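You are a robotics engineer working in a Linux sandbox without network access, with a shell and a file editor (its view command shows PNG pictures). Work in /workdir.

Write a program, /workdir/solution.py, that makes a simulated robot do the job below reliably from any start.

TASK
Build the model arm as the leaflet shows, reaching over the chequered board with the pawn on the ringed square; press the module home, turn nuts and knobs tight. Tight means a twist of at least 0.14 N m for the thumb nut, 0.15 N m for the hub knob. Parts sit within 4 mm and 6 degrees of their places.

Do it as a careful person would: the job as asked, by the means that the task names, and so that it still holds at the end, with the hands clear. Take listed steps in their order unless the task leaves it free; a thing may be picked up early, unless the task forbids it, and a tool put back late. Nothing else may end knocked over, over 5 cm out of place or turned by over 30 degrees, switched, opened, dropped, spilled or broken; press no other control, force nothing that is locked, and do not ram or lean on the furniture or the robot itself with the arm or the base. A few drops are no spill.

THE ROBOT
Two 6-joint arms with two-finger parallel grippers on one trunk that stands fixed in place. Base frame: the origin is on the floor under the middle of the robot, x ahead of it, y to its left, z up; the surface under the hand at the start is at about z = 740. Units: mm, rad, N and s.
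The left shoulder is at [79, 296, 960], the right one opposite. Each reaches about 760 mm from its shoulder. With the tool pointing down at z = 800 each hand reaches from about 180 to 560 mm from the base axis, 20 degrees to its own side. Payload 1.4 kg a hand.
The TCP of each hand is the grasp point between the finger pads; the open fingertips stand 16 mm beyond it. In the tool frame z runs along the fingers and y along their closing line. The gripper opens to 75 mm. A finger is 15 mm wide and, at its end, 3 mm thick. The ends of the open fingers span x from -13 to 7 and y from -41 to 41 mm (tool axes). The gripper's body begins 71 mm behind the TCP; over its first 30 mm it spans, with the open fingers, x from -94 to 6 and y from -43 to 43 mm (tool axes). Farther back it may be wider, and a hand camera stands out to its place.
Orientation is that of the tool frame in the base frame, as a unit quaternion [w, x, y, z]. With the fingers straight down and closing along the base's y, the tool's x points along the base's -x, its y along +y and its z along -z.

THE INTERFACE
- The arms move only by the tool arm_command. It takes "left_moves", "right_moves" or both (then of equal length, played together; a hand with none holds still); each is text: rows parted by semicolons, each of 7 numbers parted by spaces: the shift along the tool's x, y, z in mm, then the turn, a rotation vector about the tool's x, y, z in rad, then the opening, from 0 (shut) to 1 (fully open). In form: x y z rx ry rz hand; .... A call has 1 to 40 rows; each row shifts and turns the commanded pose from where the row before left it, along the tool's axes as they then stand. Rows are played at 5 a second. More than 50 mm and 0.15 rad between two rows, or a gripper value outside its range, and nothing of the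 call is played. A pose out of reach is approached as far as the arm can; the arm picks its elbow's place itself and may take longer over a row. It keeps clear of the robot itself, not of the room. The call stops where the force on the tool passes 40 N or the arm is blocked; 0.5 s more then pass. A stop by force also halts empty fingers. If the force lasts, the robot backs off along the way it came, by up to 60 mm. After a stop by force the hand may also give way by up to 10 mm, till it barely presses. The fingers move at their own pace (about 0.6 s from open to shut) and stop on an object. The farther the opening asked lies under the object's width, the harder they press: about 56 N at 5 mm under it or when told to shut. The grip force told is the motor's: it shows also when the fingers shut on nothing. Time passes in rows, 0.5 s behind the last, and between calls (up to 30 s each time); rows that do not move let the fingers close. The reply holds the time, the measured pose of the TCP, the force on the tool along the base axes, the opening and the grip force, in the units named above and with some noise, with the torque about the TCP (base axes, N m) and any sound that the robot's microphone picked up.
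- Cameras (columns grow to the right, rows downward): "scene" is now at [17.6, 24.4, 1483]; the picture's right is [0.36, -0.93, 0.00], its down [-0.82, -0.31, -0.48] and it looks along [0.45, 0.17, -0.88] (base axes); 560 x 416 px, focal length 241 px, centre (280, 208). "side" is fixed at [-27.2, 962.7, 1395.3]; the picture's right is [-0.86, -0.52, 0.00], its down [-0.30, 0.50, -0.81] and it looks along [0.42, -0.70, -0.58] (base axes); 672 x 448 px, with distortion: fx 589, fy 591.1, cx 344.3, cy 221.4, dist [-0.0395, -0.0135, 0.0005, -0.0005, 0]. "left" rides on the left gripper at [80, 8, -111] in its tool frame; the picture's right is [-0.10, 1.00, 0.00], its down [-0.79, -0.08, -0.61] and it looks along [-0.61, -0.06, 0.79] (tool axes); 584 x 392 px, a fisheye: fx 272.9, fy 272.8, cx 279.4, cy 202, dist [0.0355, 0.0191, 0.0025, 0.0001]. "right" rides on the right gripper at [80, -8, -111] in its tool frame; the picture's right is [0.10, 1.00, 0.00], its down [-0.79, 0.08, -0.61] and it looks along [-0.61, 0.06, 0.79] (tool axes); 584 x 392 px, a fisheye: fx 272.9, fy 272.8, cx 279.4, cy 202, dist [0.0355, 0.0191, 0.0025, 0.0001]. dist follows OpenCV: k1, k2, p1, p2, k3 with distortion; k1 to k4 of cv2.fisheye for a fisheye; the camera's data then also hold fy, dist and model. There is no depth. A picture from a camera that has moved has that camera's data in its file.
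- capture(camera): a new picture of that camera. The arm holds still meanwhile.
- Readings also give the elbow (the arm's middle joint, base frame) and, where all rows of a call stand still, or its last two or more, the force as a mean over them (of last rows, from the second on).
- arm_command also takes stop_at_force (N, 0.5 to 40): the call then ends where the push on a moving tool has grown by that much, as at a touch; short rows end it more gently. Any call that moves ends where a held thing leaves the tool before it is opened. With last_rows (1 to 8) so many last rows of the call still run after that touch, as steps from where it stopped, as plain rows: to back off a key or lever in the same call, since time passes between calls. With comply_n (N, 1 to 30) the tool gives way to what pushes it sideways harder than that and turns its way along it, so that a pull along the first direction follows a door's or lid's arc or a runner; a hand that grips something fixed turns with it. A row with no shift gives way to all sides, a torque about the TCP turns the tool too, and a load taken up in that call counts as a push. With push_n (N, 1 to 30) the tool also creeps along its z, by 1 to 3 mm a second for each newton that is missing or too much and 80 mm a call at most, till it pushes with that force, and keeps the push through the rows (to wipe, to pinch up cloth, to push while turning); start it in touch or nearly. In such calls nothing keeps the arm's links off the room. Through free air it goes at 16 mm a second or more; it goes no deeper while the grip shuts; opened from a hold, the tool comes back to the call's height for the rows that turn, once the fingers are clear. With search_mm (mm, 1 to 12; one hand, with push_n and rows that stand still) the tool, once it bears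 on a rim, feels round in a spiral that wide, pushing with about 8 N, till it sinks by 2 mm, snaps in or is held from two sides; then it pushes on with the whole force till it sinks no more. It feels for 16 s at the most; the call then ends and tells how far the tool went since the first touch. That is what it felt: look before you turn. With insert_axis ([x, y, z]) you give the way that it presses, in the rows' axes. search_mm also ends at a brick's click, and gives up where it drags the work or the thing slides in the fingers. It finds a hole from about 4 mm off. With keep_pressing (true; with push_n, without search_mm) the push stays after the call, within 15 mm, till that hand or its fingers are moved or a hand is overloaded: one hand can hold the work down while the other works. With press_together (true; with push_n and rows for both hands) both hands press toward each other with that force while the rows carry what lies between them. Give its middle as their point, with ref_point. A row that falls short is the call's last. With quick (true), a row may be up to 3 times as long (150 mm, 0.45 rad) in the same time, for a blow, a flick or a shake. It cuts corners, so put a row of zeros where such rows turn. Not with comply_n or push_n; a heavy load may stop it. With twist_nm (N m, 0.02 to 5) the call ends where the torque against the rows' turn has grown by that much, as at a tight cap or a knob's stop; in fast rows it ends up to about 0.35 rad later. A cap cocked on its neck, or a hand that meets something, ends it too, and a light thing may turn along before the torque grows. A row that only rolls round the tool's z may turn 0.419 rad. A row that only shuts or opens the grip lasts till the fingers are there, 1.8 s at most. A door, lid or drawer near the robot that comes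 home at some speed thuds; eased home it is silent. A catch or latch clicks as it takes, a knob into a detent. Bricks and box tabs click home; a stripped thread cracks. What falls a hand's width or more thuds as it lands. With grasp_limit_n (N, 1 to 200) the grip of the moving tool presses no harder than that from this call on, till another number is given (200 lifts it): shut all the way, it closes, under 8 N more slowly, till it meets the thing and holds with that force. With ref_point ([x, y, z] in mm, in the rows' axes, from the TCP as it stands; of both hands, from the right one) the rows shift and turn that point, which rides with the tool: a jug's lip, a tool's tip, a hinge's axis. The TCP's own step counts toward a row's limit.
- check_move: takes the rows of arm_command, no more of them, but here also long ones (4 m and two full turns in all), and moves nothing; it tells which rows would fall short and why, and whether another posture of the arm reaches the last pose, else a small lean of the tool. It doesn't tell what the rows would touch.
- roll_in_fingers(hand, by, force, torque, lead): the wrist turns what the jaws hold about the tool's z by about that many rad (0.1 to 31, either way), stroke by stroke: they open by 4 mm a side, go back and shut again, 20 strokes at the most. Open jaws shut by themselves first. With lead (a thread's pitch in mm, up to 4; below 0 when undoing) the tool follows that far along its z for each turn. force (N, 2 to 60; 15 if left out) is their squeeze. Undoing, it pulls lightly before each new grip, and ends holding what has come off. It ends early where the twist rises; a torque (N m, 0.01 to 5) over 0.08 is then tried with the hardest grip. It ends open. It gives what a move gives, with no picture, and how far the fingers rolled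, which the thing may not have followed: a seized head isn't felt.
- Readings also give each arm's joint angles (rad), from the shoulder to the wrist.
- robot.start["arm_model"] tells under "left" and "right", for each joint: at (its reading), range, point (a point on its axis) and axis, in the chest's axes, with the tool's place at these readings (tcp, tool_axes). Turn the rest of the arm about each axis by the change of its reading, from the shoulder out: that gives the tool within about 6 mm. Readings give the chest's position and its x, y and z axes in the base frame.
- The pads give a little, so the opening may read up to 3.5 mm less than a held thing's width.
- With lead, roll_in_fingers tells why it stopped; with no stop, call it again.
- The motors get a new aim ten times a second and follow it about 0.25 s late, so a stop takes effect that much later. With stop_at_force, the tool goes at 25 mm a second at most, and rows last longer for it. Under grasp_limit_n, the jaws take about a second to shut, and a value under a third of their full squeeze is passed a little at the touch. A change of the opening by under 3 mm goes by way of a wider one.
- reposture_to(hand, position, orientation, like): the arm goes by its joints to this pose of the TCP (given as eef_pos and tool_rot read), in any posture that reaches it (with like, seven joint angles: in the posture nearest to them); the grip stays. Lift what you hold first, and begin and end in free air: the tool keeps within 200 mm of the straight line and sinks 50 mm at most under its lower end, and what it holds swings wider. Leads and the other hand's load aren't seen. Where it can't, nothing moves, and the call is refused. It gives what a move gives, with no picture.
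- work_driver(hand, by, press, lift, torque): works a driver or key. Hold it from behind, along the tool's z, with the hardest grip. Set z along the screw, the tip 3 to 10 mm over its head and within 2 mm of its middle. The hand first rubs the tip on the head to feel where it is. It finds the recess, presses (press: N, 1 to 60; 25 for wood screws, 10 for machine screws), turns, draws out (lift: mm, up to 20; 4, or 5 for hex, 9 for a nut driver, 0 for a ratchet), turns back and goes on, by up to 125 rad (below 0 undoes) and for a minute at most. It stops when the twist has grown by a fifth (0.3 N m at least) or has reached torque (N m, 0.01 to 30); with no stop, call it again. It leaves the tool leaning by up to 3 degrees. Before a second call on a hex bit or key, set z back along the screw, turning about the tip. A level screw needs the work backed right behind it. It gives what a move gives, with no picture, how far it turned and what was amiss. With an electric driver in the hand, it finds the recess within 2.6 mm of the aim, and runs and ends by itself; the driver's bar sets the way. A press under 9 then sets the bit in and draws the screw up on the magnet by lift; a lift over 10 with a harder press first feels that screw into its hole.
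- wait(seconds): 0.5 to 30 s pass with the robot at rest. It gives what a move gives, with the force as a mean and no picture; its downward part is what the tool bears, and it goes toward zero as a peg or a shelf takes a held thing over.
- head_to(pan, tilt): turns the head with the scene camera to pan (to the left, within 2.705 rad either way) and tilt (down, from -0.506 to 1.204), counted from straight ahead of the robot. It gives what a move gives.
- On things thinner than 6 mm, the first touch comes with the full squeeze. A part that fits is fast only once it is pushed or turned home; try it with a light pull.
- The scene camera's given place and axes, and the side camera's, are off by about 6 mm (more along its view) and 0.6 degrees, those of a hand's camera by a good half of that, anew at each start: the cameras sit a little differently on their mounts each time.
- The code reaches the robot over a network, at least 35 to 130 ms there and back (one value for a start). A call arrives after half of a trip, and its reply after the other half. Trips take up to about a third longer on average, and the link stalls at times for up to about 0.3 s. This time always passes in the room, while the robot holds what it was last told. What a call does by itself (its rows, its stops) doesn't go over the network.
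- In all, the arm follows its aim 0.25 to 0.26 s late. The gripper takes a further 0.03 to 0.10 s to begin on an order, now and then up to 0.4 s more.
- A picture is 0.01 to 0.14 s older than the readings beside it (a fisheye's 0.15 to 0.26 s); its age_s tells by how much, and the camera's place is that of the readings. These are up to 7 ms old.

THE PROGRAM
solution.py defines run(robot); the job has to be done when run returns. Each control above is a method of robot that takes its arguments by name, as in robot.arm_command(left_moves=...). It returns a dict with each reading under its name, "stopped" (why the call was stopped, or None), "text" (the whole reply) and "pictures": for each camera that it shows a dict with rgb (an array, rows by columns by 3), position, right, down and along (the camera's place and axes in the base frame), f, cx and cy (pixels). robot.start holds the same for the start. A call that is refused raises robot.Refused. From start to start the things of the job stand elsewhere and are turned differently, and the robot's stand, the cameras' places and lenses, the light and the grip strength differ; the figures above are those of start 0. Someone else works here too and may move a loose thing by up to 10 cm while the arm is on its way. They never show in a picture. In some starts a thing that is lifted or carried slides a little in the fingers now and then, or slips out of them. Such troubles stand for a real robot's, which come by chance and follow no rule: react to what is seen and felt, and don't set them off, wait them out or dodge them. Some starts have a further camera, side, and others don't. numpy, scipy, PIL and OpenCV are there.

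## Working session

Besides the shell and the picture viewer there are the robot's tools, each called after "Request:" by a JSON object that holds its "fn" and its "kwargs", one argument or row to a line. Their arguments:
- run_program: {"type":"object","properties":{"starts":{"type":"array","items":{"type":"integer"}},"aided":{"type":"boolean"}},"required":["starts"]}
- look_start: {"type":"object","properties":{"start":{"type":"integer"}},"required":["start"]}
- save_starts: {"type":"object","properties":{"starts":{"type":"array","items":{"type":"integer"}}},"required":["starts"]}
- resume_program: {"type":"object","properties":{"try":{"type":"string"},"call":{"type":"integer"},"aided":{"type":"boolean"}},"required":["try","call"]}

Start 0 reads:
t: 0.0
left_eef_pos: [321.8, 228.9, 969.8]
left_tool_rot: [0.002, -0.001, 1.0, -0.004]
left_force: [-0.8, -0.8, 0.8]
left_torque: [0.02, -0.02, 0.0]
left_gripper_width: 75.0
left_grip_force: 0.1
left_joint angles: [0.223, 0.155, 0.0, 1.7, 1.283, 1.564, 0.225]
left_elbow: [119.0, 285.8, 1221.0]
right_eef_pos: [273.7, -9.1, 968.6]
right_tool_rot: [0.003, -0.001, 1.0, -0.001]
right_force: [-0.2, -0.8, -0.3]
right_torque: [-0.04, 0.01, 0.0]
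right_gripper_width: 75.0
right_grip_force: 0.0
right_joint angles: [0.848, 0.456, 0.0, 1.307, 1.377, 1.576, 0.846]
right_elbow: [149.8, -197.9, 1197.1]
chest position: [0.0, -0.0, 959.8]
chest axes: [[1.0, 0.0, 0.0], [0.0, 1.0, 0.0], [0.0, 0.0, 1.0]]
head pan, tilt: [0.367, 1.068]
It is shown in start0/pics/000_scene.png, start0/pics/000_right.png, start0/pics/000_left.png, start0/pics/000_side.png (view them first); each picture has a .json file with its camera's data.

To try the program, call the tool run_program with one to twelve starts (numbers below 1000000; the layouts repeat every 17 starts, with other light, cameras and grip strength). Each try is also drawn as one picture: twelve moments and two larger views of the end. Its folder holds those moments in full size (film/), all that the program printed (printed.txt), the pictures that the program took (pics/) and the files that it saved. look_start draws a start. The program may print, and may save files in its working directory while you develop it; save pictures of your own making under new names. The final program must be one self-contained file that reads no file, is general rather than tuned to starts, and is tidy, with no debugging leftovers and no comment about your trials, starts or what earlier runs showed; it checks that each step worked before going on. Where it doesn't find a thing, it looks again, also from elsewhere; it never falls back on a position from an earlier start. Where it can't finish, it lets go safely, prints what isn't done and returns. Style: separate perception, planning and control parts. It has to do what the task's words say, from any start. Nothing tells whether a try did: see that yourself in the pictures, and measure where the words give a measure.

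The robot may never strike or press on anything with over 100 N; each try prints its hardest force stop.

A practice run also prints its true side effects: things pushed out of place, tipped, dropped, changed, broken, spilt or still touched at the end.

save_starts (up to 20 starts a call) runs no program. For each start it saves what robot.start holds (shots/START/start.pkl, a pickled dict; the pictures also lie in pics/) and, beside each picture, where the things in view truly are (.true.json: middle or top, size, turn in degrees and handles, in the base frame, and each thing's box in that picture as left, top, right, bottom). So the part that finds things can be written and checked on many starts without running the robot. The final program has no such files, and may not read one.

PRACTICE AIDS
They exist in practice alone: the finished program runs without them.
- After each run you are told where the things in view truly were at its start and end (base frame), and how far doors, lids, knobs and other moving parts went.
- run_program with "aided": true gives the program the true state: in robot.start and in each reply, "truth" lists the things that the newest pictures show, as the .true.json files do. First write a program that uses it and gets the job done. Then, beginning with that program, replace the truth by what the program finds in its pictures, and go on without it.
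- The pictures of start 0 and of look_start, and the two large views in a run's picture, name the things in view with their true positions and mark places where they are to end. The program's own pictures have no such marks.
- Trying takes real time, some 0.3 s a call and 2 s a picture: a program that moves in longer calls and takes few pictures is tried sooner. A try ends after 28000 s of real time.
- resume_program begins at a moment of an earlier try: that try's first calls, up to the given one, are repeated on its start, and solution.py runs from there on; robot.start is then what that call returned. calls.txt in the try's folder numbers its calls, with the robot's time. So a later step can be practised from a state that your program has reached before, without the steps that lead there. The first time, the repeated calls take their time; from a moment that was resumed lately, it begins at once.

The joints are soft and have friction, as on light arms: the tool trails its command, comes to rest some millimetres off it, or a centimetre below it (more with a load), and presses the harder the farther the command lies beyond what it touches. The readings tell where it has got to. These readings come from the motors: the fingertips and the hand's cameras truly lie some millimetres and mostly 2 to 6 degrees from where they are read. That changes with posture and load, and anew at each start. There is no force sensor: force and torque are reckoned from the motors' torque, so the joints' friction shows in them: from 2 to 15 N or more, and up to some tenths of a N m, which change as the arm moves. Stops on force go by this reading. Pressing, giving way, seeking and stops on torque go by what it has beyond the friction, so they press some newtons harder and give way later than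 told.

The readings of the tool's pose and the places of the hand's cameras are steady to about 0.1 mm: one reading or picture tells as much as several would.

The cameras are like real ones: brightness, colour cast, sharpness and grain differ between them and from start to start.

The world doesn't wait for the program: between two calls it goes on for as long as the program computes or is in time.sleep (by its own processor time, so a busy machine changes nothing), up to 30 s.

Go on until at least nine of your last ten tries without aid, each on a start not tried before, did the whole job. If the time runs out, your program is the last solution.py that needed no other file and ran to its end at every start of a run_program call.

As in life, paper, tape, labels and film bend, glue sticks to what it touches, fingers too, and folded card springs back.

```bash
cd /workdir; ls -laR . | head -50; cat start0/pics/*.json; nproc; free -g; python3 -V; pip list 2>/dev/null
```

```text
.:
total 16
drwxr-xr-x  4 agent agent 4096 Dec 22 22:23 .
drwxr-xr-x 22 root  root  4096 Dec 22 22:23 ..
drwxr-xr-x  2 agent agent 4096 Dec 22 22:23 pics
drwxr-xr-x  3 agent agent 4096 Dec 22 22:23 start0

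./pics:
total 8
drwxr-xr-x 2 agent agent 4096 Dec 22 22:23 .
drwxr-xr-x 4 agent agent 4096 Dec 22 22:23 ..

./start0:
total 12
drwxr-xr-x 3 agent agent 4096 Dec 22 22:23 .
drwxr-xr-x 4 agent agent 4096 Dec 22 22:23 ..
drwxr-xr-x 2 agent agent 4096 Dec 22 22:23 pics

./start0/pics:
total 1416
drwxr-xr-x 2 agent agent   4096 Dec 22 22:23 .
drwxr-xr-x 3 agent agent   4096 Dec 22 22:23 ..
-rw-r--r-- 1 agent agent    271 Jan  1  1970 000_left.json
-rw-r--r-- 1 agent agent 326634 Jan  1  1970 000_left.png
-rw-r--r-- 1 agent agent    272 Jan  1  1970 000_right.json
-rw-r--r-- 1 agent agent 341600 Jan  1  1970 000_right.png
-rw-r--r-- 1 agent agent    194 Jan  1  1970 000_scene.json
-rw-r--r-- 1 agent agent 333398 Jan  1  1970 000_scene.png
-rw-r--r-- 1 agent agent    277 Jan  1  1970 000_side.json
-rw-r--r-- 1 agent agent 417225 Jan  1  1970 000_side.png
{"position": [239.8, 237.7, 1080.1], "right": [0.0942, 0.9955, -0.008], "down": [0.7855, -0.0694, 0.615], "along": [0.6117, -0.0642, -0.7885], "f": 272.9, "cx": 279.4, "cy": 202.0, "fy": 272.8, "dist": [0.0355, 0.0191, 0.0025, 0.0001], "model": "fisheye", "age_s": 0.237}{"position": [191.8, -17.2, 1079.1], "right": [-0.1018, 0.9948, -0.0026], "down": [0.7833, 0.0817, 0.6162], "along": [0.6133, 0.0606, -0.7875], "f": 272.9, "cx": 279.4, "cy": 202.0, "fy": 272.8, "dist": [0.0355, 0.0191, 0.0025, 0.0001], "model": "fisheye", "age_s": 0.224}{"position": [17.6, 24.4, 1483.0], "right": [0.3581, -0.9337, 0.0], "down": [-0.8184, -0.3139, -0.4814], "along": [0.4495, 0.1724, -0.8765], "f": 241.1, "cx": 280.0, "cy": 208.0, "age_s": 0.034}{"position": [-27.2, 962.7, 1395.3], "right": [-0.8568, -0.5156, 0.0], "down": [-0.3008, 0.4999, -0.8122], "along": [0.4187, -0.6959, -0.5834], "f": 589.0, "cx": 344.3, "cy": 221.4, "fy": 591.1, "dist": [-0.0395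, -0.0135, 0.0005, -0.0005, 0], "model": "radial", "age_s": 0.123}2
               total        used        free      shared  buff/cache   available
Mem:               3           0           3           0           0           3
Swap:              0           0           0
Python 3.13.15
```

View /workdir/start0/pics/000_scene.png

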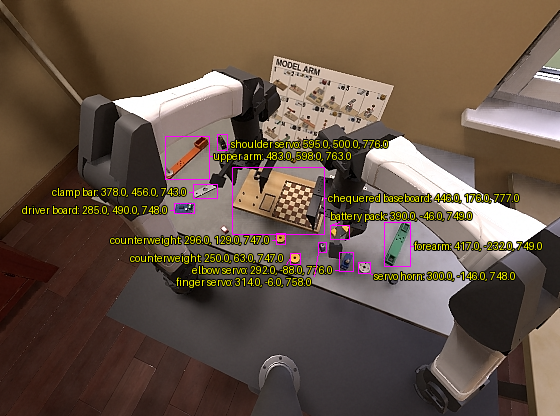

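View /workdir/start0/pics/000_right.png

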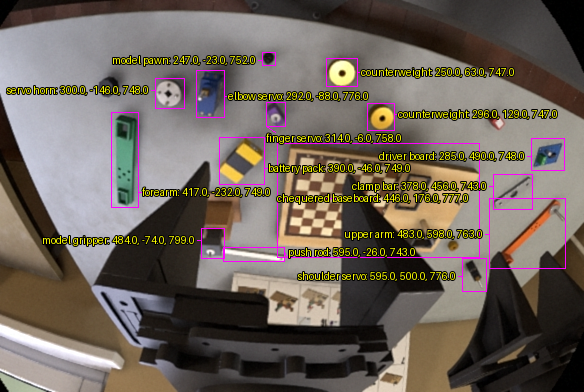

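View /workdir/start0/pics/000_left.png

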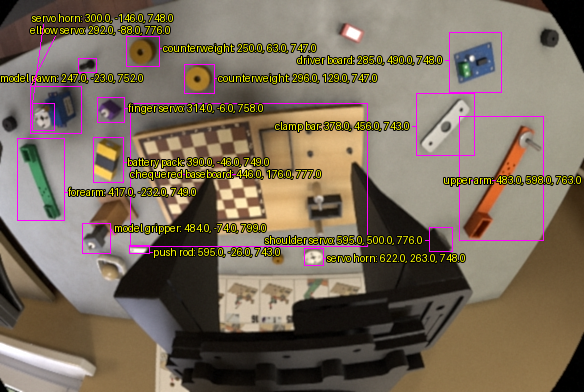

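View /workdir/start0/pics/000_side.png

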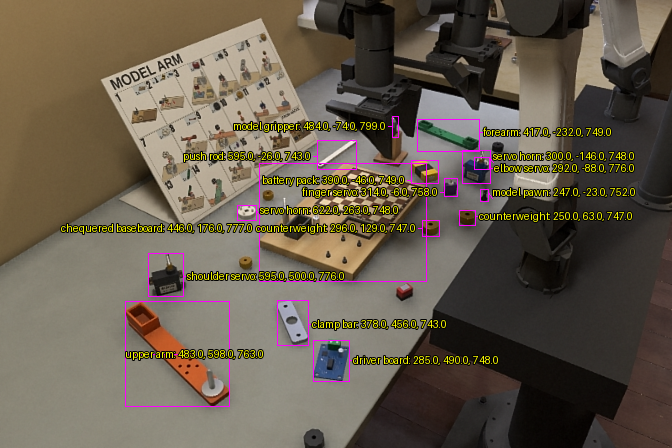

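Request:
{"fn": "save_starts", "kwargs": {
  "starts": [0,1,2,3,4,5,6,7,8,9,10,11,12,13,14,15,16]
}}

```text
shots/0: start.pkl, pics/000_scene.true.json, pics/000_right.true.json, pics/000_left.true.json, pics/000_side.true.json
shots/1: start.pkl, pics/000_scene.true.json, pics/000_right.true.json, pics/000_left.true.json, pics/000_side.true.json
shots/2: start.pkl, pics/000_scene.true.json, pics/000_right.true.json, pics/000_left.true.json, pics/000_side.true.json
shots/3: start.pkl, pics/000_scene.true.json, pics/000_right.true.json, pics/000_left.true.json, pics/000_side.true.json
shots/4: start.pkl, pics/000_scene.true.json, pics/000_right.true.json, pics/000_left.true.json, pics/000_side.true.json
shots/5: start.pkl, pics/000_scene.true.json, pics/000_right.true.json, pics/000_left.true.json, pics/000_side.true.json
shots/6: start.pkl, pics/000_scene.true.json, pics/000_right.true.json, pics/000_left.true.json, pics/000_side.true.json
shots/7: start.pkl, pics/000_scene.true.json, pics/000_right.true.json, pics/000_left.true.json, pics/000_side.true.json
shots/8: start.pkl, pics/000_scene.true.json, pics/000_right.true.json, pics/000_left.true.json, pics/000_side.true.json
shots/9: start.pkl, pics/000_scene.true.json, pics/000_right.true.json, pics/000_left.true.json, pics/000_side.true.json
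shots/10: start.pkl, pics/000_scene.true.json, pics/000_right.true.json, pics/000_left.true.json, pics/000_side.true.json
shots/11: start.pkl, pics/000_scene.true.json, pics/000_right.true.json, pics/000_left.true.json, pics/000_side.true.json
shots/12: start.pkl, pics/000_scene.true.json, pics/000_right.true.json, pics/000_left.true.json, pics/000_side.true.json
shots/13: start.pkl, pics/000_scene.true.json, pics/000_right.true.json, pics/000_left.true.json, pics/000_side.true.json
shots/14: start.pkl, pics/000_scene.true.json, pics/000_right.true.json, pics/000_left.true.json, pics/000_side.true.json
shots/15: start.pkl, pics/000_scene.true.json, pics/000_right.true.json, pics/000_left.true.json, pics/000_side.true.json
shots/16: start.pkl, pics/000_scene.true.json, pics/000_right.true.json, pics/000_left.true.json, pics/000_side.true.json
```

Request:
{"fn": "look_start", "kwargs": {
  "start": 1
}}

```text
t: 0.0
left_eef_pos: [273.7, 442.3, 1005.5]
left_tool_rot: [-0.004, -0.001, 1.0, 0.007]
left_force: [-0.8, 0.1, -0.1]
left_torque: [0.0, -0.02, 0.0]
left_gripper_width: 74.9
left_grip_force: 0.1
left_joint angles: [-0.496, 0.087, 0.0, 1.635, 1.419, 1.587, -0.494]
left_elbow: [98.1, 319.9, 1223.2]
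right_eef_pos: [334.3, -209.8, 992.4]
right_tool_rot: [0.0, 0.0, 1.0, 0.004]
right_force: [0.2, -0.6, -0.3]
right_torque: [0.01, -0.02, 0.01]
right_gripper_width: 74.9
right_grip_force: 0.0
right_joint angles: [0.272, 0.223, 0.0, 1.527, 1.389, 1.564, 0.274]
right_elbow: [135.8, -278.9, 1217.0]
chest position: [-0.2, 0.1, 960.0]
chest axes: [[1.0, 0.0, 0.0], [0.0, 1.0, 0.0], [0.0, 0.0, 1.0]]
head pan, tilt: [0.323, 1.089]
pictures: runs/002_start1/pics/000_scene.png, runs/002_start1/pics/000_right.png, runs/002_start1/pics/000_left.png, runs/002_start1/pics/000_side.png
```

```bash
cd /workdir; ls -R shots/0 runs; cat shots/0/pics/000_side.true.json; echo; cat shots/0/pics/000_left.true.json; echo; python3 -c "
import pickle
d=pickle.load(open('shots/0/start.pkl','rb'))
for k,v in d.items():
    if k=='pictures':
        for c,p in v.items(): print(c,{a:(b if a!='rgb' else b.shape) for a,b in p.items()})
    else: print(k,repr(v))
"; python3 -c "
import cv2,scipy,numpy,PIL;print(cv2.__version__,scipy.__version__,numpy.__version__,PIL.__version__)"; python3 -c "help('modules')" 2>/dev/null | tail -90; which gcc g++ cc clang
```

```text
runs:
002_start1

runs/002_start1:
pics

runs/002_start1/pics:
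000_left.json
000_left.png
000_right.json
000_right.png
000_scene.json
000_scene.png
000_side.json
000_side.png

shots/0:
pics
start.pkl

shots/0/pics:
000_left.json
000_left.png
000_left.true.json
000_right.json
000_right.png
000_right.true.json
000_scene.json
000_scene.png
000_scene.true.json
000_side.json
000_side.png
000_side.true.json
{"time_s": 0.0, "things": [{"name": "chequered baseboard", "centre": [446.0, 176.0, 777.0], "size": [310.0, 190.0, 74.0], "yaw": -88.0, "tilt": 0, "foot_top_z": [740.0, 814.0], "box": [259, 163, 426, 281]}, {"name": "model pawn", "centre": [247.0, -23.0, 752.0], "size": [14.0, 14.0, 25.0], "yaw": -9.0, "tilt": 0, "foot_top_z": [740.0, 765.0], "box": [480, 189, 488, 201]}, {"name": "driver board", "centre": [285.0, 490.0, 748.0], "size": [62.0, 42.0, 16.0], "yaw": 112.0, "tilt": 0, "foot_top_z": [740.0, 755.0], "box": [313, 340, 349, 381]}, {"name": "battery pack", "centre": [390.0, -46.0, 749.0], "size": [32.0, 58.0, 19.0], "yaw": -125.0, "tilt": 0, "foot_top_z": [740.0, 759.0], "box": [411, 160, 438, 183]}, {"name": "shoulder servo", "centre": [595.0, 500.0, 776.0], "size": [54.0, 20.0, 72.0], "yaw": -128.0, "tilt": 0, "foot_top_z": [740.0, 812.0], "box": [148, 253, 183, 296]}, {"name": "clamp bar", "centre": [378.0, 456.0, 743.0], "size": [25.0, 88.0, 7.0], "yaw": 53.0, "tilt": 0, "foot_top_z": [740.0, 747.0], "box": [277, 300, 308, 345]}, {"name": "servo horn", "centre": [622.0, 263.0, 748.0], "size": [34.0, 34.0, 15.0], "yaw": 150.0, "tilt": 0, "foot_top_z": [740.0, 755.0], "box": [237, 205, 256, 220]}, {"name": "upper arm", "centre": [483.0, 598.0, 763.0], "size": [220.0, 31.0, 47.0], "yaw": -13.0, "tilt": 0, "foot_top_z": [740.0, 787.0], "box": [125, 301, 229, 406]}, {"name": "counterweight", "centre": [250.0, 63.0, 747.0], "size":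 [31.0, 31.0, 15.0], "yaw": 172.0, "tilt": 0, "foot_top_z": [740.0, 755.0], "box": [459, 210, 475, 225]}, {"name": "counterweight", "centre": [296.0, 129.0, 747.0], "size": [31.0, 31.0, 15.0], "yaw": -37.0, "tilt": 0, "foot_top_z": [740.0, 755.0], "box": [422, 220, 439, 236]}, {"name": "elbow servo", "centre": [292.0, -88.0, 776.0], "size": [54.0, 20.0, 72.0], "yaw": 173.0, "tilt": 0, "foot_top_z": [740.0, 812.0], "box": [462, 150, 490, 183]}, {"name": "servo horn", "centre": [300.0, -146.0, 748.0], "size": [34.0, 34.0, 15.0], "yaw": 38.0, "tilt": 0, "foot_top_z": [740.0, 755.0], "box": [474, 157, 489, 169]}, {"name": "forearm", "centre": [417.0, -232.0, 749.0], "size": [162.0, 29.0, 18.0], "yaw": 167.0, "tilt": 0, "foot_top_z": [740.0, 758.0], "box": [417, 119, 479, 151]}, {"name": "finger servo", "centre": [314.0, -6.0, 758.0], "size": [23.0, 12.0, 37.0], "yaw": -140.0, "tilt": 0, "foot_top_z": [740.0, 777.0], "box": [444, 178, 457, 196]}, {"name": "model gripper", "centre": [484.0, -74.0, 799.0], "size": [28.0, 22.0, 102.0], "yaw": -84.0, "tilt": 0, "foot_top_z": [748.0, 850.0], "box": [392, 116, 398, 137]}, {"name": "push rod", "centre": [595.0, -26.0, 743.0], "size": [142.0, 12.0, 7.0], "yaw": -93.0, "tilt": 0, "foot_top_z": [740.0, 747.0], "box": [317, 140, 356, 169]}]}
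{"time_s": 0.0, "things": [{"name": "chequered baseboard", "centre": [446.0, 176.0, 777.0], "size": [310.0, 190.0, 74.0], "yaw": -88.0, "tilt": 0, "foot_top_z": [740.0, 814.0], "box": [130, 103, 367, 246]}, {"name": "model pawn", "centre": [247.0, -23.0, 752.0], "size": [14.0, 14.0, 25.0], "yaw": -9.0, "tilt": 0, "foot_top_z": [740.0, 765.0], "box": [78, 58, 96, 72]}, {"name": "driver board", "centre": [285.0, 490.0, 748.0], "size": [62.0, 42.0, 16.0], "yaw": 112.0, "tilt": 0, "foot_top_z": [740.0, 755.0], "box": [449, 32, 501, 92]}, {"name": "battery pack", "centre": [390.0, -46.0, 749.0], "size": [32.0, 58.0, 19.0], "yaw": -125.0, "tilt": 0, "foot_top_z": [740.0, 759.0], "box": [93, 137, 123, 182]}, {"name": "shoulder servo", "centre": [595.0, 500.0, 776.0], "size": [54.0, 20.0, 72.0], "yaw": -128.0, "tilt": 0, "foot_top_z": [740.0, 812.0], "box": [429, 227, 452, 251]}, {"name": "clamp bar", "centre": [378.0, 456.0, 743.0], "size": [25.0, 88.0, 7.0], "yaw": 53.0, "tilt": 0, "foot_top_z": [740.0, 747.0], "box": [416, 93, 474, 155]}, {"name": "servo horn", "centre": [622.0, 263.0, 748.0], "size": [34.0, 34.0, 15.0], "yaw": 150.0, "tilt": 0, "foot_top_z": [740.0, 755.0], "box": [304, 248, 323, 265]}, {"name": "upper arm", "centre": [483.0, 598.0, 763.0], "size": [220.0, 31.0, 47.0], "yaw": -13.0, "tilt": 0, "foot_top_z": [740.0, 787.0], "box": [459, 116, 543, 240]}, {"name": "counterweight", "centre": [250.0, 63.0, 747.0], "size": [31.0, 31.0, 15.0], "yaw": 172.0, "tilt": 0, "foot_top_z": [740.0, 755.0], "box": [126, 36, 159, 66]}, {"name": "counterweight", "centre": [296.0, 129.0, 747.0], "size": [31.0, 31.0, 15.0], "yaw": -37.0, "tilt": 0, "foot_top_z": [740.0, 755.0], "box": [184, 64, 214, 93]}, {"name": "elbow servo", "centre": [292.0, -88.0, 776.0], "size": [54.0, 20.0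, 72.0], "yaw": 173.0, "tilt": 0, "foot_top_z": [740.0, 812.0], "box": [30, 86, 81, 133]}, {"name": "servo horn", "centre": [300.0, -146.0, 748.0], "size": [34.0, 34.0, 15.0], "yaw": 38.0, "tilt": 0, "foot_top_z": [740.0, 755.0], "box": [32, 103, 54, 130]}, {"name": "forearm", "centre": [417.0, -232.0, 749.0], "size": [162.0, 29.0, 18.0], "yaw": 167.0, "tilt": 0, "foot_top_z": [740.0, 758.0], "box": [17, 138, 64, 220]}, {"name": "finger servo", "centre": [314.0, -6.0, 758.0], "size": [23.0, 12.0, 37.0], "yaw": -140.0, "tilt": 0, "foot_top_z": [740.0, 777.0], "box": [97, 97, 124, 122]}, {"name": "model gripper", "centre": [484.0, -74.0, 799.0], "size": [28.0, 22.0, 102.0], "yaw": -84.0, "tilt": 0, "foot_top_z": [748.0, 850.0], "box": [82, 223, 110, 253]}, {"name": "push rod", "centre": [595.0, -26.0, 743.0], "size": [142.0, 12.0, 7.0], "yaw": -93.0, "tilt": 0, "foot_top_z": [740.0, 747.0], "box": [129, 245, 149, 253]}]}
stopped None
text 't: 0.0\nleft_eef_pos: [321.8, 228.9, 969.8]\nleft_tool_rot: [0.002, -0.001, 1.0, -0.004]\nleft_force: [-0.8, -0.8, 0.8]\nleft_torque: [0.02, -0.02, 0.0]\nleft_gripper_width: 75.0\nleft_grip_force: 0.1\nleft_joint angles: [0.223, 0.155, 0.0, 1.7, 1.283, 1.564, 0.225]\nleft_elbow: [119.0, 285.8, 1221.0]\nright_eef_pos: [273.7, -9.1, 968.6]\nright_tool_rot: [0.003, -0.001, 1.0, -0.001]\nright_force: [-0.2, -0.8, -0.3]\nright_torque: [-0.04, 0.01, 0.0]\nright_gripper_width: 75.0\nright_grip_force: 0.0\nright_joint angles: [0.848, 0.456, 0.0, 1.307, 1.377, 1.576, 0.846]\nright_elbow: [149.8, -197.9, 1197.1]\nchest position: [0.0, -0.0, 959.8]\nchest axes: [[1.0, 0.0, 0.0], [0.0, 1.0, 0.0], [0.0, 0.0, 1.0]]\nhead pan, tilt: [0.367, 1.068]'
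t 0.0
left_eef_pos [321.8, 228.9, 969.8]
left_tool_rot [0.002, -0.001, 1.0, -0.004]
left_force [-0.8, -0.8, 0.8]
left_torque [0.02, -0.02, 0.0]
left_gripper_width 75.0
left_grip_force 0.1
left_joint angles [0.223, 0.155, 0.0, 1.7, 1.283, 1.564, 0.225]
left_elbow [119.0, 285.8, 1221.0]
right_eef_pos [273.7, -9.1, 968.6]
right_tool_rot [0.003, -0.001, 1.0, -0.001]
right_force [-0.2, -0.8, -0.3]
right_torque [-0.04, 0.01, 0.0]
right_gripper_width 75.0
right_grip_force 0.0
right_joint angles [0.848, 0.456, 0.0, 1.307, 1.377, 1.576, 0.846]
right_elbow [149.8, -197.9, 1197.1]
chest position [0.0, -0.0, 959.8]
chest axes [[1.0, 0.0, 0.0], [0.0, 1.0, 0.0], [0.0, 0.0, 1.0]]
head pan, tilt [0.367, 1.068]
scene {'position': array([  17.6,   24.4, 1483. ]), 'right': array([ 0.3581, -0.9337,  0.    ]), 'down': array([-0.8184, -0.3139, -0.4814]), 'along': array([ 0.4495,  0.1724, -0.8765]), 'f': 241.1, 'cx': 280.0, 'cy': 208.0, 'age_s': 0.034, 'rgb': (416, 560, 3)}
right {'position': array([ 191.8,  -17.2, 1079.1]), 'right': array([-0.1018,  0.9948, -0.0026]), 'down': array([0.7833, 0.0817, 0.6162]), 'along': array([ 0.6133,  0.0606, -0.7875]), 'f': 272.9, 'cx': 279.4, 'cy': 202.0, 'fy': 272.8, 'dist': array([0.0355, 0.0191, 0.0025, 0.0001]), 'model': 'fisheye', 'age_s': 0.224, 'rgb': (392, 584, 3)}
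left {'position': array([ 239.8,  237.7, 1080.1]), 'right': array([ 0.0942,  0.9955, -0.008 ]), 'down': array([ 0.7855, -0.0694,  0.615 ]), 'along': array([ 0.6117, -0.0642, -0.7885]), 'f': 272.9, 'cx': 279.4, 'cy': 202.0, 'fy': 272.8, 'dist': array([0.0355, 0.0191, 0.0025, 0.0001]), 'model': 'fisheye', 'age_s': 0.237, 'rgb': (392, 584, 3)}
side {'position': array([ -27.2,  962.7, 1395.3]), 'right': array([-0.8568, -0.5156,  0.    ]), 'down': array([-0.3008,  0.4999, -0.8122]), 'along': array([ 0.4187, -0.6959, -0.5834]), 'f': 589.0, 'cx': 344.3, 'cy': 221.4, 'fy': 591.1, 'dist': array([-0.0395, -0.0135,  0.0005, -0.0005,  0.    ]), 'model': 'radial', 'age_s': 0.123, 'rgb': (448, 672, 3)}
arm_model {'left': {'at': [0.2241, 0.15464, 0.0, 1.69943, 1.28282, 1.56294, 0.22567], 'range': [[-2.58309, 3.01942], [-1.53589, 2.05949], [0.0, 0.0], [0.03491, 3.05433], [-1.53589, 1.53589], [0.03491, 3.10669], [-2.05949, 2.05949]], 'point': [[60.0, 300.0, -40.9], [79.5, 295.5, 0.0], [79.5, 295.5, 0.0], [119.1, 286.5, 260.9], [364.8, 230.5, 250.0], [403.7, 221.7, 176.2], [365.3, 230.1, 140.7]], 'axis': [[0.0, 0.0, -1.0], [0.2222, 0.975, 0.0], [0.0, 0.0, 0.0], [0.2222, 0.975, 0.0], [0.2222, 0.975, 0.0], [0.975, -0.2222, 0.0049], [-0.003, 0.0087, 1.0]], 'slides': [False, False, False, False, False, False, False], 'tcp': [321.7, 228.9, 9.6], 'tool_axes': [[-1.0, -0.0015, -0.003], [-0.0015, 1.0, -0.0087], [0.003, -0.0087, -1.0]]}, 'right': {'at': [0.84823, 0.45588, 0.0, 1.30638, 1.37724, 1.57673, 0.84561], 'range': [[-2.58309, 3.01942], [-1.53589, 2.05949], [0.0, 0.0], [0.03491, 3.05433], [-1.53589, 1.53589], [0.03491, 3.10669], [-2.05949, 2.05949]], 'point': [[60.0, -300.0, -40.9], [73.2, -285.0, 0.0], [73.2, -285.0, 0.0], [150.1, -197.8, 237.0], [316.7, -8.8, 249.3], [342.9, 20.9, 175.4],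 [317.0, -8.8, 140.0]], 'axis': [[0.0, 0.0, 1.0], [-0.7501, 0.6614, 0.0], [0.0, 0.0, 0.0], [-0.7501, 0.6614, 0.0], [-0.7501, 0.6614, 0.0], [-0.6614, -0.7501, -0.002], [0.0058, -0.0023, -1.0]], 'slides': [False, False, False, False, False, False, False], 'tcp': [273.8, -9.2, 8.8], 'tool_axes': [[-1.0, -0.0025, -0.0057], [-0.0025, 1.0, -0.0024], [0.0058, -0.0023, -1.0]]}}
4.12.0 1.16.1 2.3.5 12.3.0

Please wait a moment while I gather a list of all available modules...

OpenGL              _stat               fcntl               readline
PIL                 _statistics         filecmp             reprlib
__future__          _string             fileinput           resource
__hello__           _strptime           fnmatch             rlcompleter
__phello__          _struct             fractions           robot_link
_abc                _suggestions        fsspec              runpy
_aix_support        _symtable           ftplib              sched
_android_support    _sysconfig          functools           scipy
_apple_support      _sysconfigdata__linux_x86_64-linux-gnu gc                  secrets
_ast                _testbuffer         genericpath         select
_asyncio            _testcapi           getopt              selectors
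_bisect             _testclinic         getpass             shelve
_blake2             _testclinic_limited gettext             shlex
_bz2                _testexternalinspection glfw                shutil
_codecs             _testimportmultiple glob                signal
_codecs_cn          _testinternalcapi   graphlib            site
_codecs_hk          _testlimitedcapi    grp                 smtplib
_codecs_iso2022     _testmultiphase     gzip                socket
_codecs_jp          _testsinglephase    hashlib             socketserver
_codecs_kr          _thread             heapq               sqlite3
_codecs_tw          _threading_local    hmac                sre_compile
_collections        _tokenize           html                sre_constants
_collections_abc    _tracemalloc        http                sre_parse
_colorize           _typing             idlelib             ssl
_compat_pickle      _uuid               imaplib             stat
_compression        _warnings           importlib           statistics
_contextvars        _weakref            importlib_resources string
_csv                _weakrefset         inspect             stringprep
_ctypes             _xxtestfuzz         io                  struct
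_ctypes_test        _zoneinfo           ipaddress           subprocess
_curses             abc                 itertools           symtable
_curses_panel       absl                json                sys
_datetime           antigravity         keyword             sysconfig
_dbm                argparse            linecache           syslog
_decimal            array               locale              tabnanny
_elementtree        ast                 logging             tarfile
_functools          asyncio             lzma                tempfile
_gdbm               atexit              mailbox             termios
_hashlib            base64              marshal             test
_heapq              bdb                 math                textwrap
_imp                binascii            mimetypes           this
_interpchannels     bisect              mmap                threading
_interpqueues       builtins            modulefinder        time
_interpreters       bz2                 mujoco              timeit
_io                 cProfile            multiprocessing     tkinter
_ios_support        calendar            netrc               token
_json               cmath               ntpath              tokenize
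_locale             cmd                 nturl2path          tomllib
_lsprof             code                numbers             trace
_lzma               codecs              numpy               traceback
_markupbase         codeop              opcode              tracemalloc
_md5                collections         operator            tty
_multibytecodec     colorsys            optparse            turtle
_multiprocessing    compileall          os                  turtledemo
_opcode             concurrent          pathlib             types
_opcode_metadata    configparser        pdb                 typing
_operator           contextlib          pickle              typing_extensions
_osx_support        contextvars         pickletools         unicodedata
_pickle             copy                pkgutil             unittest
_posixshmem         copyreg             platform            urllib
_posixsubprocess    csv                 plistlib            uuid
_py_abc             ctypes              poplib              venv
_pydatetime         curses              posix               warnings
_pydecimal          cv2                 posixpath           wave
_pyio               dataclasses         pprint              weakref
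_pylong             datetime            profile             webbrowser
_pyrepl             dbm                 pstats              wsgiref
_queue              decimal             pty                 xml
_random             difflib             pwd                 xmlrpc
_sha1               dis                 py_compile          xxlimited
_sha2               doctest             pyclbr              xxlimited_35
_sha3               email               pydoc               xxsubtype
_signal             encodings           pydoc_data          zipapp
_sitebuiltins       ensurepip           pyexpat             zipfile
_socket             enum                queue               zipimport
_sqlite3            errno               quopri              zipp
_sre                etils               random              zlib
_ssl                faulthandler        re                  zoneinfo

Enter any module name to get more help.  Or, type "modules spam" to search
for modules whose name or summary contain the string "spam".
which: no gcc in (/usr/local/sbin:/usr/local/bin:/usr/sbin:/usr/bin:/sbin:/bin)
which: no g++ in (/usr/local/sbin:/usr/local/bin:/usr/sbin:/usr/bin:/sbin:/bin)
which: no cc in (/usr/local/sbin:/usr/local/bin:/usr/sbin:/usr/bin:/sbin:/bin)
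which: no clang in (/usr/local/sbin:/usr/local/bin:/usr/sbin:/usr/bin:/sbin:/bin)
```

```bash
cd /workdir; mkdir -p v; cat > up.py <<'E'
import sys,cv2
# up.py in out scale [x0 y0 x1 y1]
im=cv2.imread(sys.argv[1]); s=float(sys.argv[3])
if len(sys.argv)>4:
    x0,y0,x1,y1=map(int,sys.argv[4:8]); im=im[y0:y1,x0:x1]
cv2.imwrite(sys.argv[2],cv2.resize(im,None,fx=s,fy=s,interpolation=cv2.INTER_CUBIC))
E
python3 up.py shots/0/pics/000_side.png v/a.png 5 90 10 330 230; python3 up.py shots/0/pics/000_side.png v/b.png 3 110 100 520 448
python3 - <<'E'
import json,glob
for s in range(17):
    d={}
    for f in glob.glob(f'shots/{s}/pics/*.true.json'):
        for t in json.load(open(f))['things']:
            d[(t['name'],tuple(t['centre']))]=t
    print(s,len(glob.glob(f'shots/{s}/pics/*.png')),'; '.join(f"{k[0]} {int(k[1][0])},{int(k[1][1])},{int(k[1][2])} y{int(t['yaw'])}" for k,t in sorted(d.items())))
E
```

```text
0 4 battery pack 390,-46,749 y-125; chequered baseboard 446,176,777 y-88; clamp bar 378,456,743 y53; counterweight 250,63,747 y172; counterweight 296,129,747 y-37; driver board 285,490,748 y112; elbow servo 292,-88,776 y173; finger servo 314,-6,758 y-140; forearm 417,-232,749 y167; model gripper 484,-74,799 y-84; model pawn 247,-23,752 y-9; push rod 595,-26,743 y-93; servo horn 300,-146,748 y38; servo horn 622,263,748 y150; shoulder servo 595,500,776 y-128; upper arm 483,598,763 y-13
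1 4 battery pack 247,120,749 y-30; chequered baseboard 462,173,777 y-1; clamp bar 409,396,743 y28; counterweight 297,-9,747 y131; counterweight 588,-334,747 y36; driver board 259,347,748 y-138; elbow servo 298,-75,776 y106; finger servo 301,38,758 y-167; forearm 324,-293,749 y-172; model gripper 436,-171,799 y-91; model pawn 448,-69,752 y-38; push rod 601,-59,743 y-111; servo horn 297,-213,748 y49; servo horn 342,365,748 y80; shoulder servo 556,351,776 y100; upper arm 313,566,763 y158
2 4 battery pack 356,-198,749 y141; chequered baseboard 490,33,777 y-92; clamp bar 534,468,743 y-82; counterweight 338,-271,747 y-129; counterweight 536,-444,747 y-149; driver board 341,274,748 y156; elbow servo 315,-109,776 y-114; finger servo 416,-251,758 y109; forearm 391,-443,749 y149; model gripper 560,-235,799 y-80; model pawn 349,22,752 y-127; push rod 643,-4,743 y78; servo horn 664,253,748 y35; servo horn 709,-168,748 y48; shoulder servo 660,153,776 y145; upper arm 679,389,763 y169
3 4 battery pack 243,235,749 y-14; chequered baseboard 425,174,777 y-91; clamp bar 401,397,743 y-99; counterweight 261,89,747 y-55; counterweight 613,-166,747 y-147; driver board 291,436,748 y92; elbow servo 585,-276,776 y120; finger servo 276,-170,758 y34; forearm 349,-140,749 y68; model gripper 580,-63,799 y-113; model pawn 310,-27,752 y-160; push rod 572,174,743 y-82; servo horn 559,42,748 y-104; servo horn 657,527,748 y170; shoulder servo 497,494,776 y-59; upper arm 416,555,763 y0
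4 4 battery pack 277,22,749 y114; chequered baseboard 477,163,777 y-91; clamp bar 557,571,743 y8; counterweight 266,-113,747 y38; counterweight 494,-118,747 y173; driver board 312,399,748 y-161; elbow servo 333,-71,776 y-68; finger servo 386,-107,758 y-63; forearm 335,-230,749 y3; model gripper 514,-53,799 y-93; model pawn 460,-191,752 y63; push rod 479,456,743 y-173; servo horn 388,380,748 y141; servo horn 433,-72,748 y174; shoulder servo 251,302,776 y-53; upper arm 338,573,763 y-2
5 4 battery pack 446,316,749 y28; chequered baseboard 551,35,777 y-91; clamp bar 447,519,743 y114; counterweight 395,-37,747 y-68; counterweight 396,-264,747 y-18; driver board 377,424,748 y7; elbow servo 491,-254,776 y-139; finger servo 484,-461,758 y-73; forearm 447,-356,749 y-14; model gripper 583,-175,799 y-79; model pawn 383,258,752 y-83; push rod 717,-6,743 y99; servo horn 373,22,748 y-154; servo horn 472,-163,748 y148; shoulder servo 391,157,776 y-34; upper arm 580,416,763 y-173
6 4 battery pack 261,173,749 y-76; chequered baseboard 437,130,777 y-90; clamp bar 346,624,743 y155; counterweight 250,8,747 y37; counterweight 351,-253,747 y162; driver board 273,341,748 y93; elbow servo 339,-155,776 y164; finger servo 278,-100,758 y1; forearm 555,-313,749 y1; model gripper 454,-87,799 y-108; model pawn 439,-193,752 y159; push rod 579,44,743 y-92; servo horn 364,-68,748 y29; servo horn 457,592,748 y-85; shoulder servo 591,233,776 y54; upper arm 442,490,763 y-1
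7 4 battery pack 288,163,749 y90; chequered baseboard 463,55,777 y-87; clamp bar 471,332,743 y-54; counterweight 246,-233,747 y122; counterweight 274,-133,747 y-171; driver board 262,331,748 y-98; elbow servo 402,-176,776 y-42; finger servo 559,-248,758 y158; forearm 432,-354,749 y-3; model gripper 548,-184,799 y-87; model pawn 464,-185,752 y76; push rod 616,-95,743 y-89; servo horn 312,-311,748 y-10; servo horn 360,267,748 y9; shoulder servo 233,227,776 y32; upper arm 396,442,763 y-167
8 4 battery pack 314,-53,749 y32; chequered baseboard 511,-12,777 y-91; clamp bar 301,103,743 y-133; counterweight 371,-212,747 y-166; counterweight 483,-312,747 y61; driver board 364,327,748 y137; elbow servo 499,-220,776 y-105; finger servo 428,-232,758 y87; forearm 376,-448,749 y165; model gripper 627,-250,799 y-98; model pawn 308,-176,752 y-82; push rod 655,68,743 y86; servo horn 392,-277,748 y-89; servo horn 512,309,748 y-148; shoulder servo 312,241,776 y73; upper arm 523,471,763 y67
9 4 battery pack 306,125,749 y10; chequered baseboard 493,36,777 y-88; clamp bar 539,297,743 y137; counterweight 335,-117,747 y159; counterweight 386,-335,747 y-90; driver board 311,282,748 y113; elbow servo 462,-255,776 y77; finger servo 677,-228,758 y-101; forearm 428,-473,749 y-92; model gripper 555,-208,799 y-78; model pawn 359,155,752 y-117; push rod 628,5,743 y-98; servo horn 324,49,748 y90; servo horn 647,172,748 y93; shoulder servo 391,240,776 y65; upper arm 528,449,763 y-2
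10 4 battery pack 276,-122,749 y97; chequered baseboard 437,-20,777 y-90; clamp bar 486,249,743 y64; counterweight 290,17,747 y38; counterweight 389,-232,747 y10; driver board 374,253,748 y-90; elbow servo 365,-370,776 y35; finger servo 255,-319,758 y52; forearm 316,-489,749 y172; model gripper 505,-246,799 y-106; model pawn 435,-309,752 y4; push rod 564,-59,743 y-89; servo horn 600,78,748 y-57; servo horn 624,-16,748 y24; shoulder servo 603,271,776 y-174; upper arm 362,414,763 y126
11 4 battery pack 327,206,749 y32; chequered baseboard 487,130,777 y-90; clamp bar 602,351,743 y-122; counterweight 312,-164,747 y106; counterweight 336,-94,747 y-34; driver board 298,418,748 y-3; elbow servo 306,-262,776 y-41; finger servo 459,-196,758 y166; forearm 397,-278,749 y-92; model gripper 535,-130,799 y-92; model pawn 359,112,752 y-36; push rod 643,51,743 y102; servo horn 423,-112,748 y-42; servo horn 536,547,748 y-103; shoulder servo 300,509,776 y-157; upper arm 493,450,763 y11
12 4 battery pack 337,253,749 y-91; chequered baseboard 487,80,777 y-90; clamp bar 462,333,743 y-136; counterweight 341,-34,747 y75; counterweight 524,-323,747 y62; driver board 341,432,748 y-112; elbow servo 475,-165,776 y41; finger servo 304,120,758 y-35; forearm 328,-296,749 y-55; model gripper 564,-177,799 y-68; model pawn 301,171,752 y48; push rod 663,170,743 y106; servo horn 451,-275,748 y-46; servo horn 577,277,748 y-63; shoulder servo 607,371,776 y-16; upper arm 503,472,763 y4
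13 4 battery pack 535,299,749 y-36; chequered baseboard 437,80,777 y-90; clamp bar 289,315,743 y-48; counterweight 272,104,747 y81; counterweight 396,-145,747 y128; driver board 319,496,748 y17; elbow servo 294,35,776 y-18; finger servo 455,-326,758 y80; forearm 436,-278,749 y1; model gripper 484,-203,799 y-103; model pawn 343,-163,752 y-77; push rod 598,162,743 y65; servo horn 311,-275,748 y-43; servo horn 312,424,748 y161; shoulder servo 407,548,776 y-36; upper arm 601,470,763 y-13
14 4 battery pack 389,253,749 y15; chequered baseboard 537,180,777 y-90; clamp bar 723,458,743 y-178; counterweight 392,129,747 y22; counterweight 410,-48,747 y-65; driver board 357,360,748 y-84; elbow servo 398,19,776 y-150; finger servo 324,58,758 y63; forearm 432,-213,749 y83; model gripper 642,-71,799 y-57; model pawn 474,-87,752 y-179; push rod 667,111,743 y-94; servo horn 358,-239,748 y18; servo horn 506,401,748 y-13; shoulder servo 623,591,776 y-98; upper arm 483,575,763 y1
15 4 battery pack 335,-170,749 y166; chequered baseboard 481,17,777 y-85; clamp bar 672,363,743 y113; counterweight 470,-179,747 y178; counterweight 588,-300,747 y-144; driver board 344,300,748 y-74; elbow servo 388,-229,776 y83; finger servo 572,-444,758 y4; forearm 487,-307,749 y113; model gripper 591,-217,799 y-116; model pawn 342,-42,752 y25; push rod 640,29,743 y-112; servo horn 319,-261,748 y31; servo horn 554,471,748 y-83; shoulder servo 536,313,776 y-163; upper arm 396,392,763 y178
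16 4 battery pack 390,-119,749 y-174; chequered baseboard 449,141,777 y-94; clamp bar 552,367,743 y110; counterweight 247,105,747 y-114; counterweight 272,14,747 y142; driver board 368,591,748 y-69; elbow servo 297,-120,776 y-10; finger servo 505,-196,758 y130; forearm 496,-339,749 y92; model gripper 503,-119,799 y-98; model pawn 471,-50,752 y-20; push rod 584,44,743 y85; servo horn 292,323,748 y73; servo horn 445,-207,748 y64; shoulder servo 234,286,776 y80; upper arm 512,436,763 y-3
```

View /workdir/v/a.png

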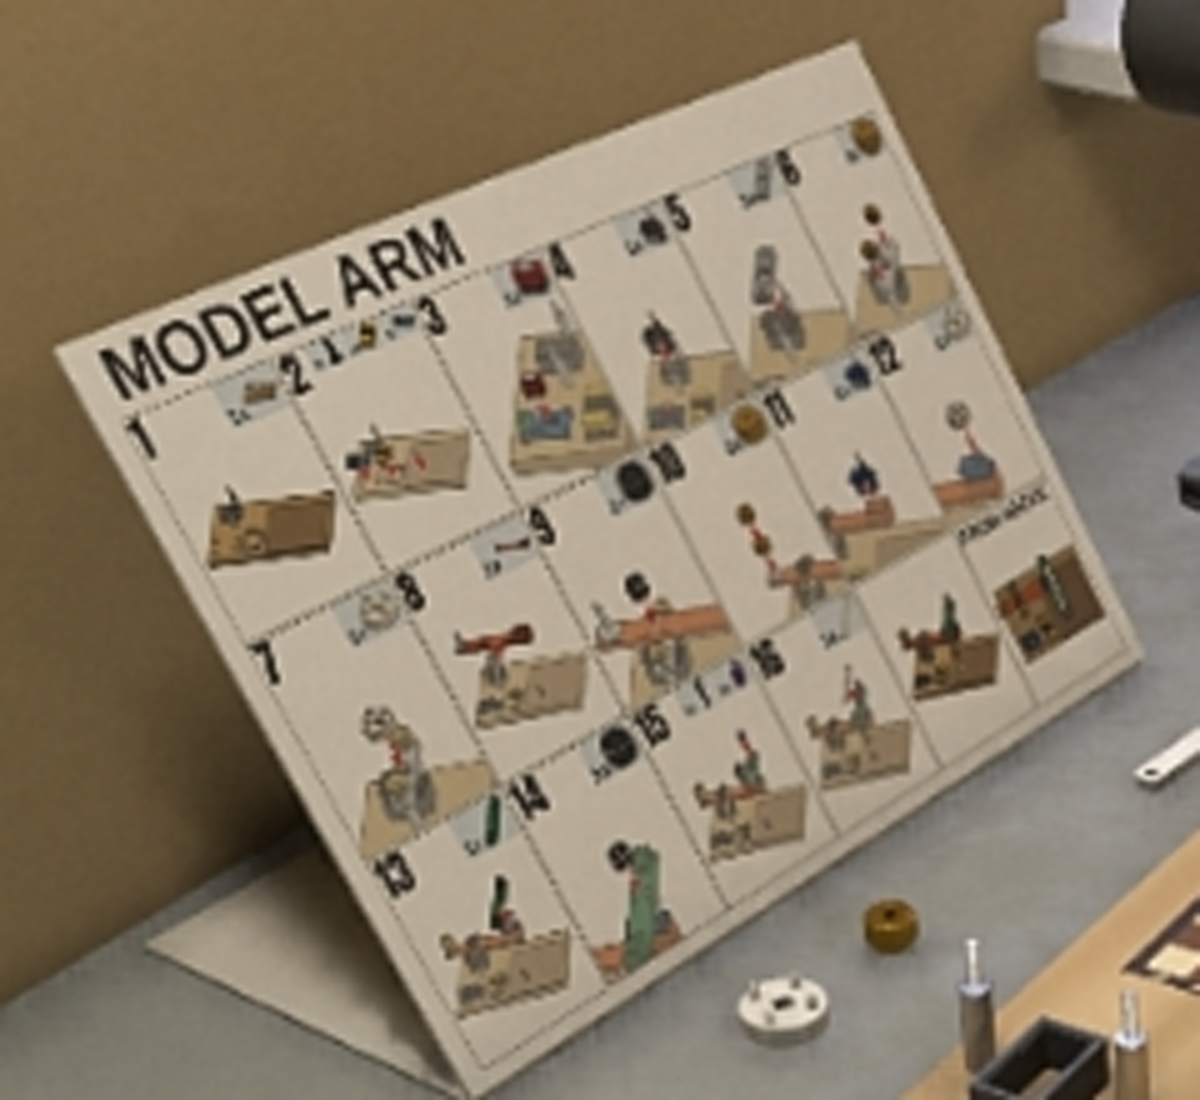

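View /workdir/v/b.png

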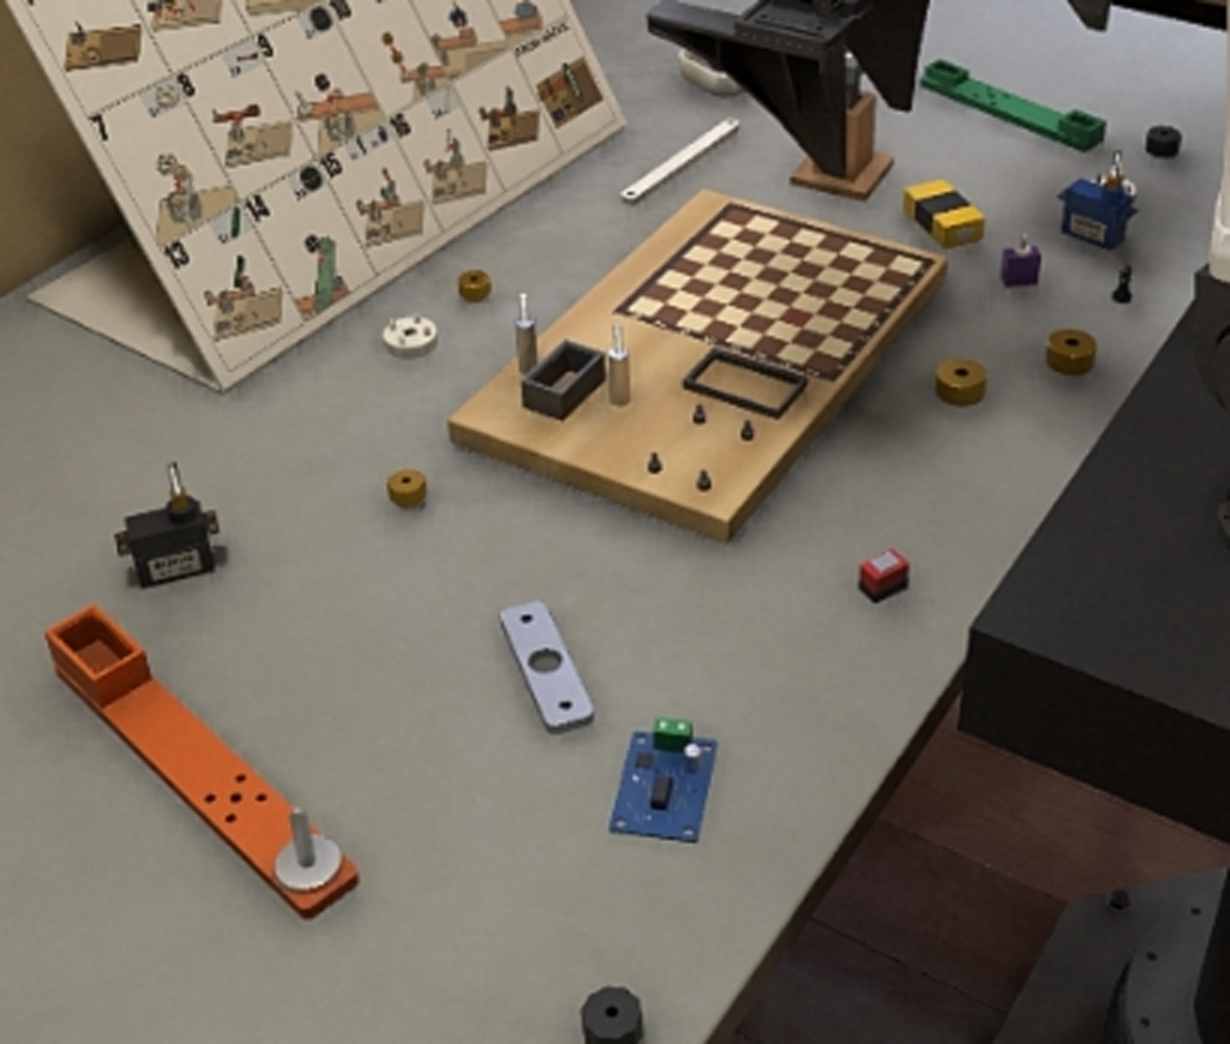

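```bash
cd /workdir; cat > solution.py <<'E'
import numpy as np, time, os, sys, pickle
from scipy.spatial.transform import Rotation as Rot
def run(robot):
    print(os.getcwd(), os.listdir('.'), os.cpu_count(), os.path.exists('/workdir/up.py'))
    print([a for a in dir(robot) if not a.startswith('_')])
    print(robot.start.keys())
    print(robot.start.get('truth'))
    t=time.time()
    r=robot.arm_command(left_moves="0 0 -20 0 0 0 1;0 0 -20 0 0 0 1")
    print(time.time()-t, r.keys(), r['text'], r['pictures'].keys(), r.get('truth'))
    t=time.time()
    r=robot.capture(camera='left')
    print(time.time()-t, r.keys(), r['text'], r['pictures'].keys())
    for i in range(3):
        t=time.time()
        r=robot.arm_command(left_moves=";".join(["0 0 0 0 0 0 1"]*20))
        print(time.time()-t, r['t'], r['left_eef_pos'])
    t=time.time()
    r=robot.check_move(left_moves="0 0 -500 0 0 0 1")
    print(time.time()-t, r)
    t=time.time()
    r=robot.head_to(pan=0.2,tilt=0.9)
    print(time.time()-t, r.keys(), r['text'], r['pictures'].keys())
E
```

```text
(no output)
```

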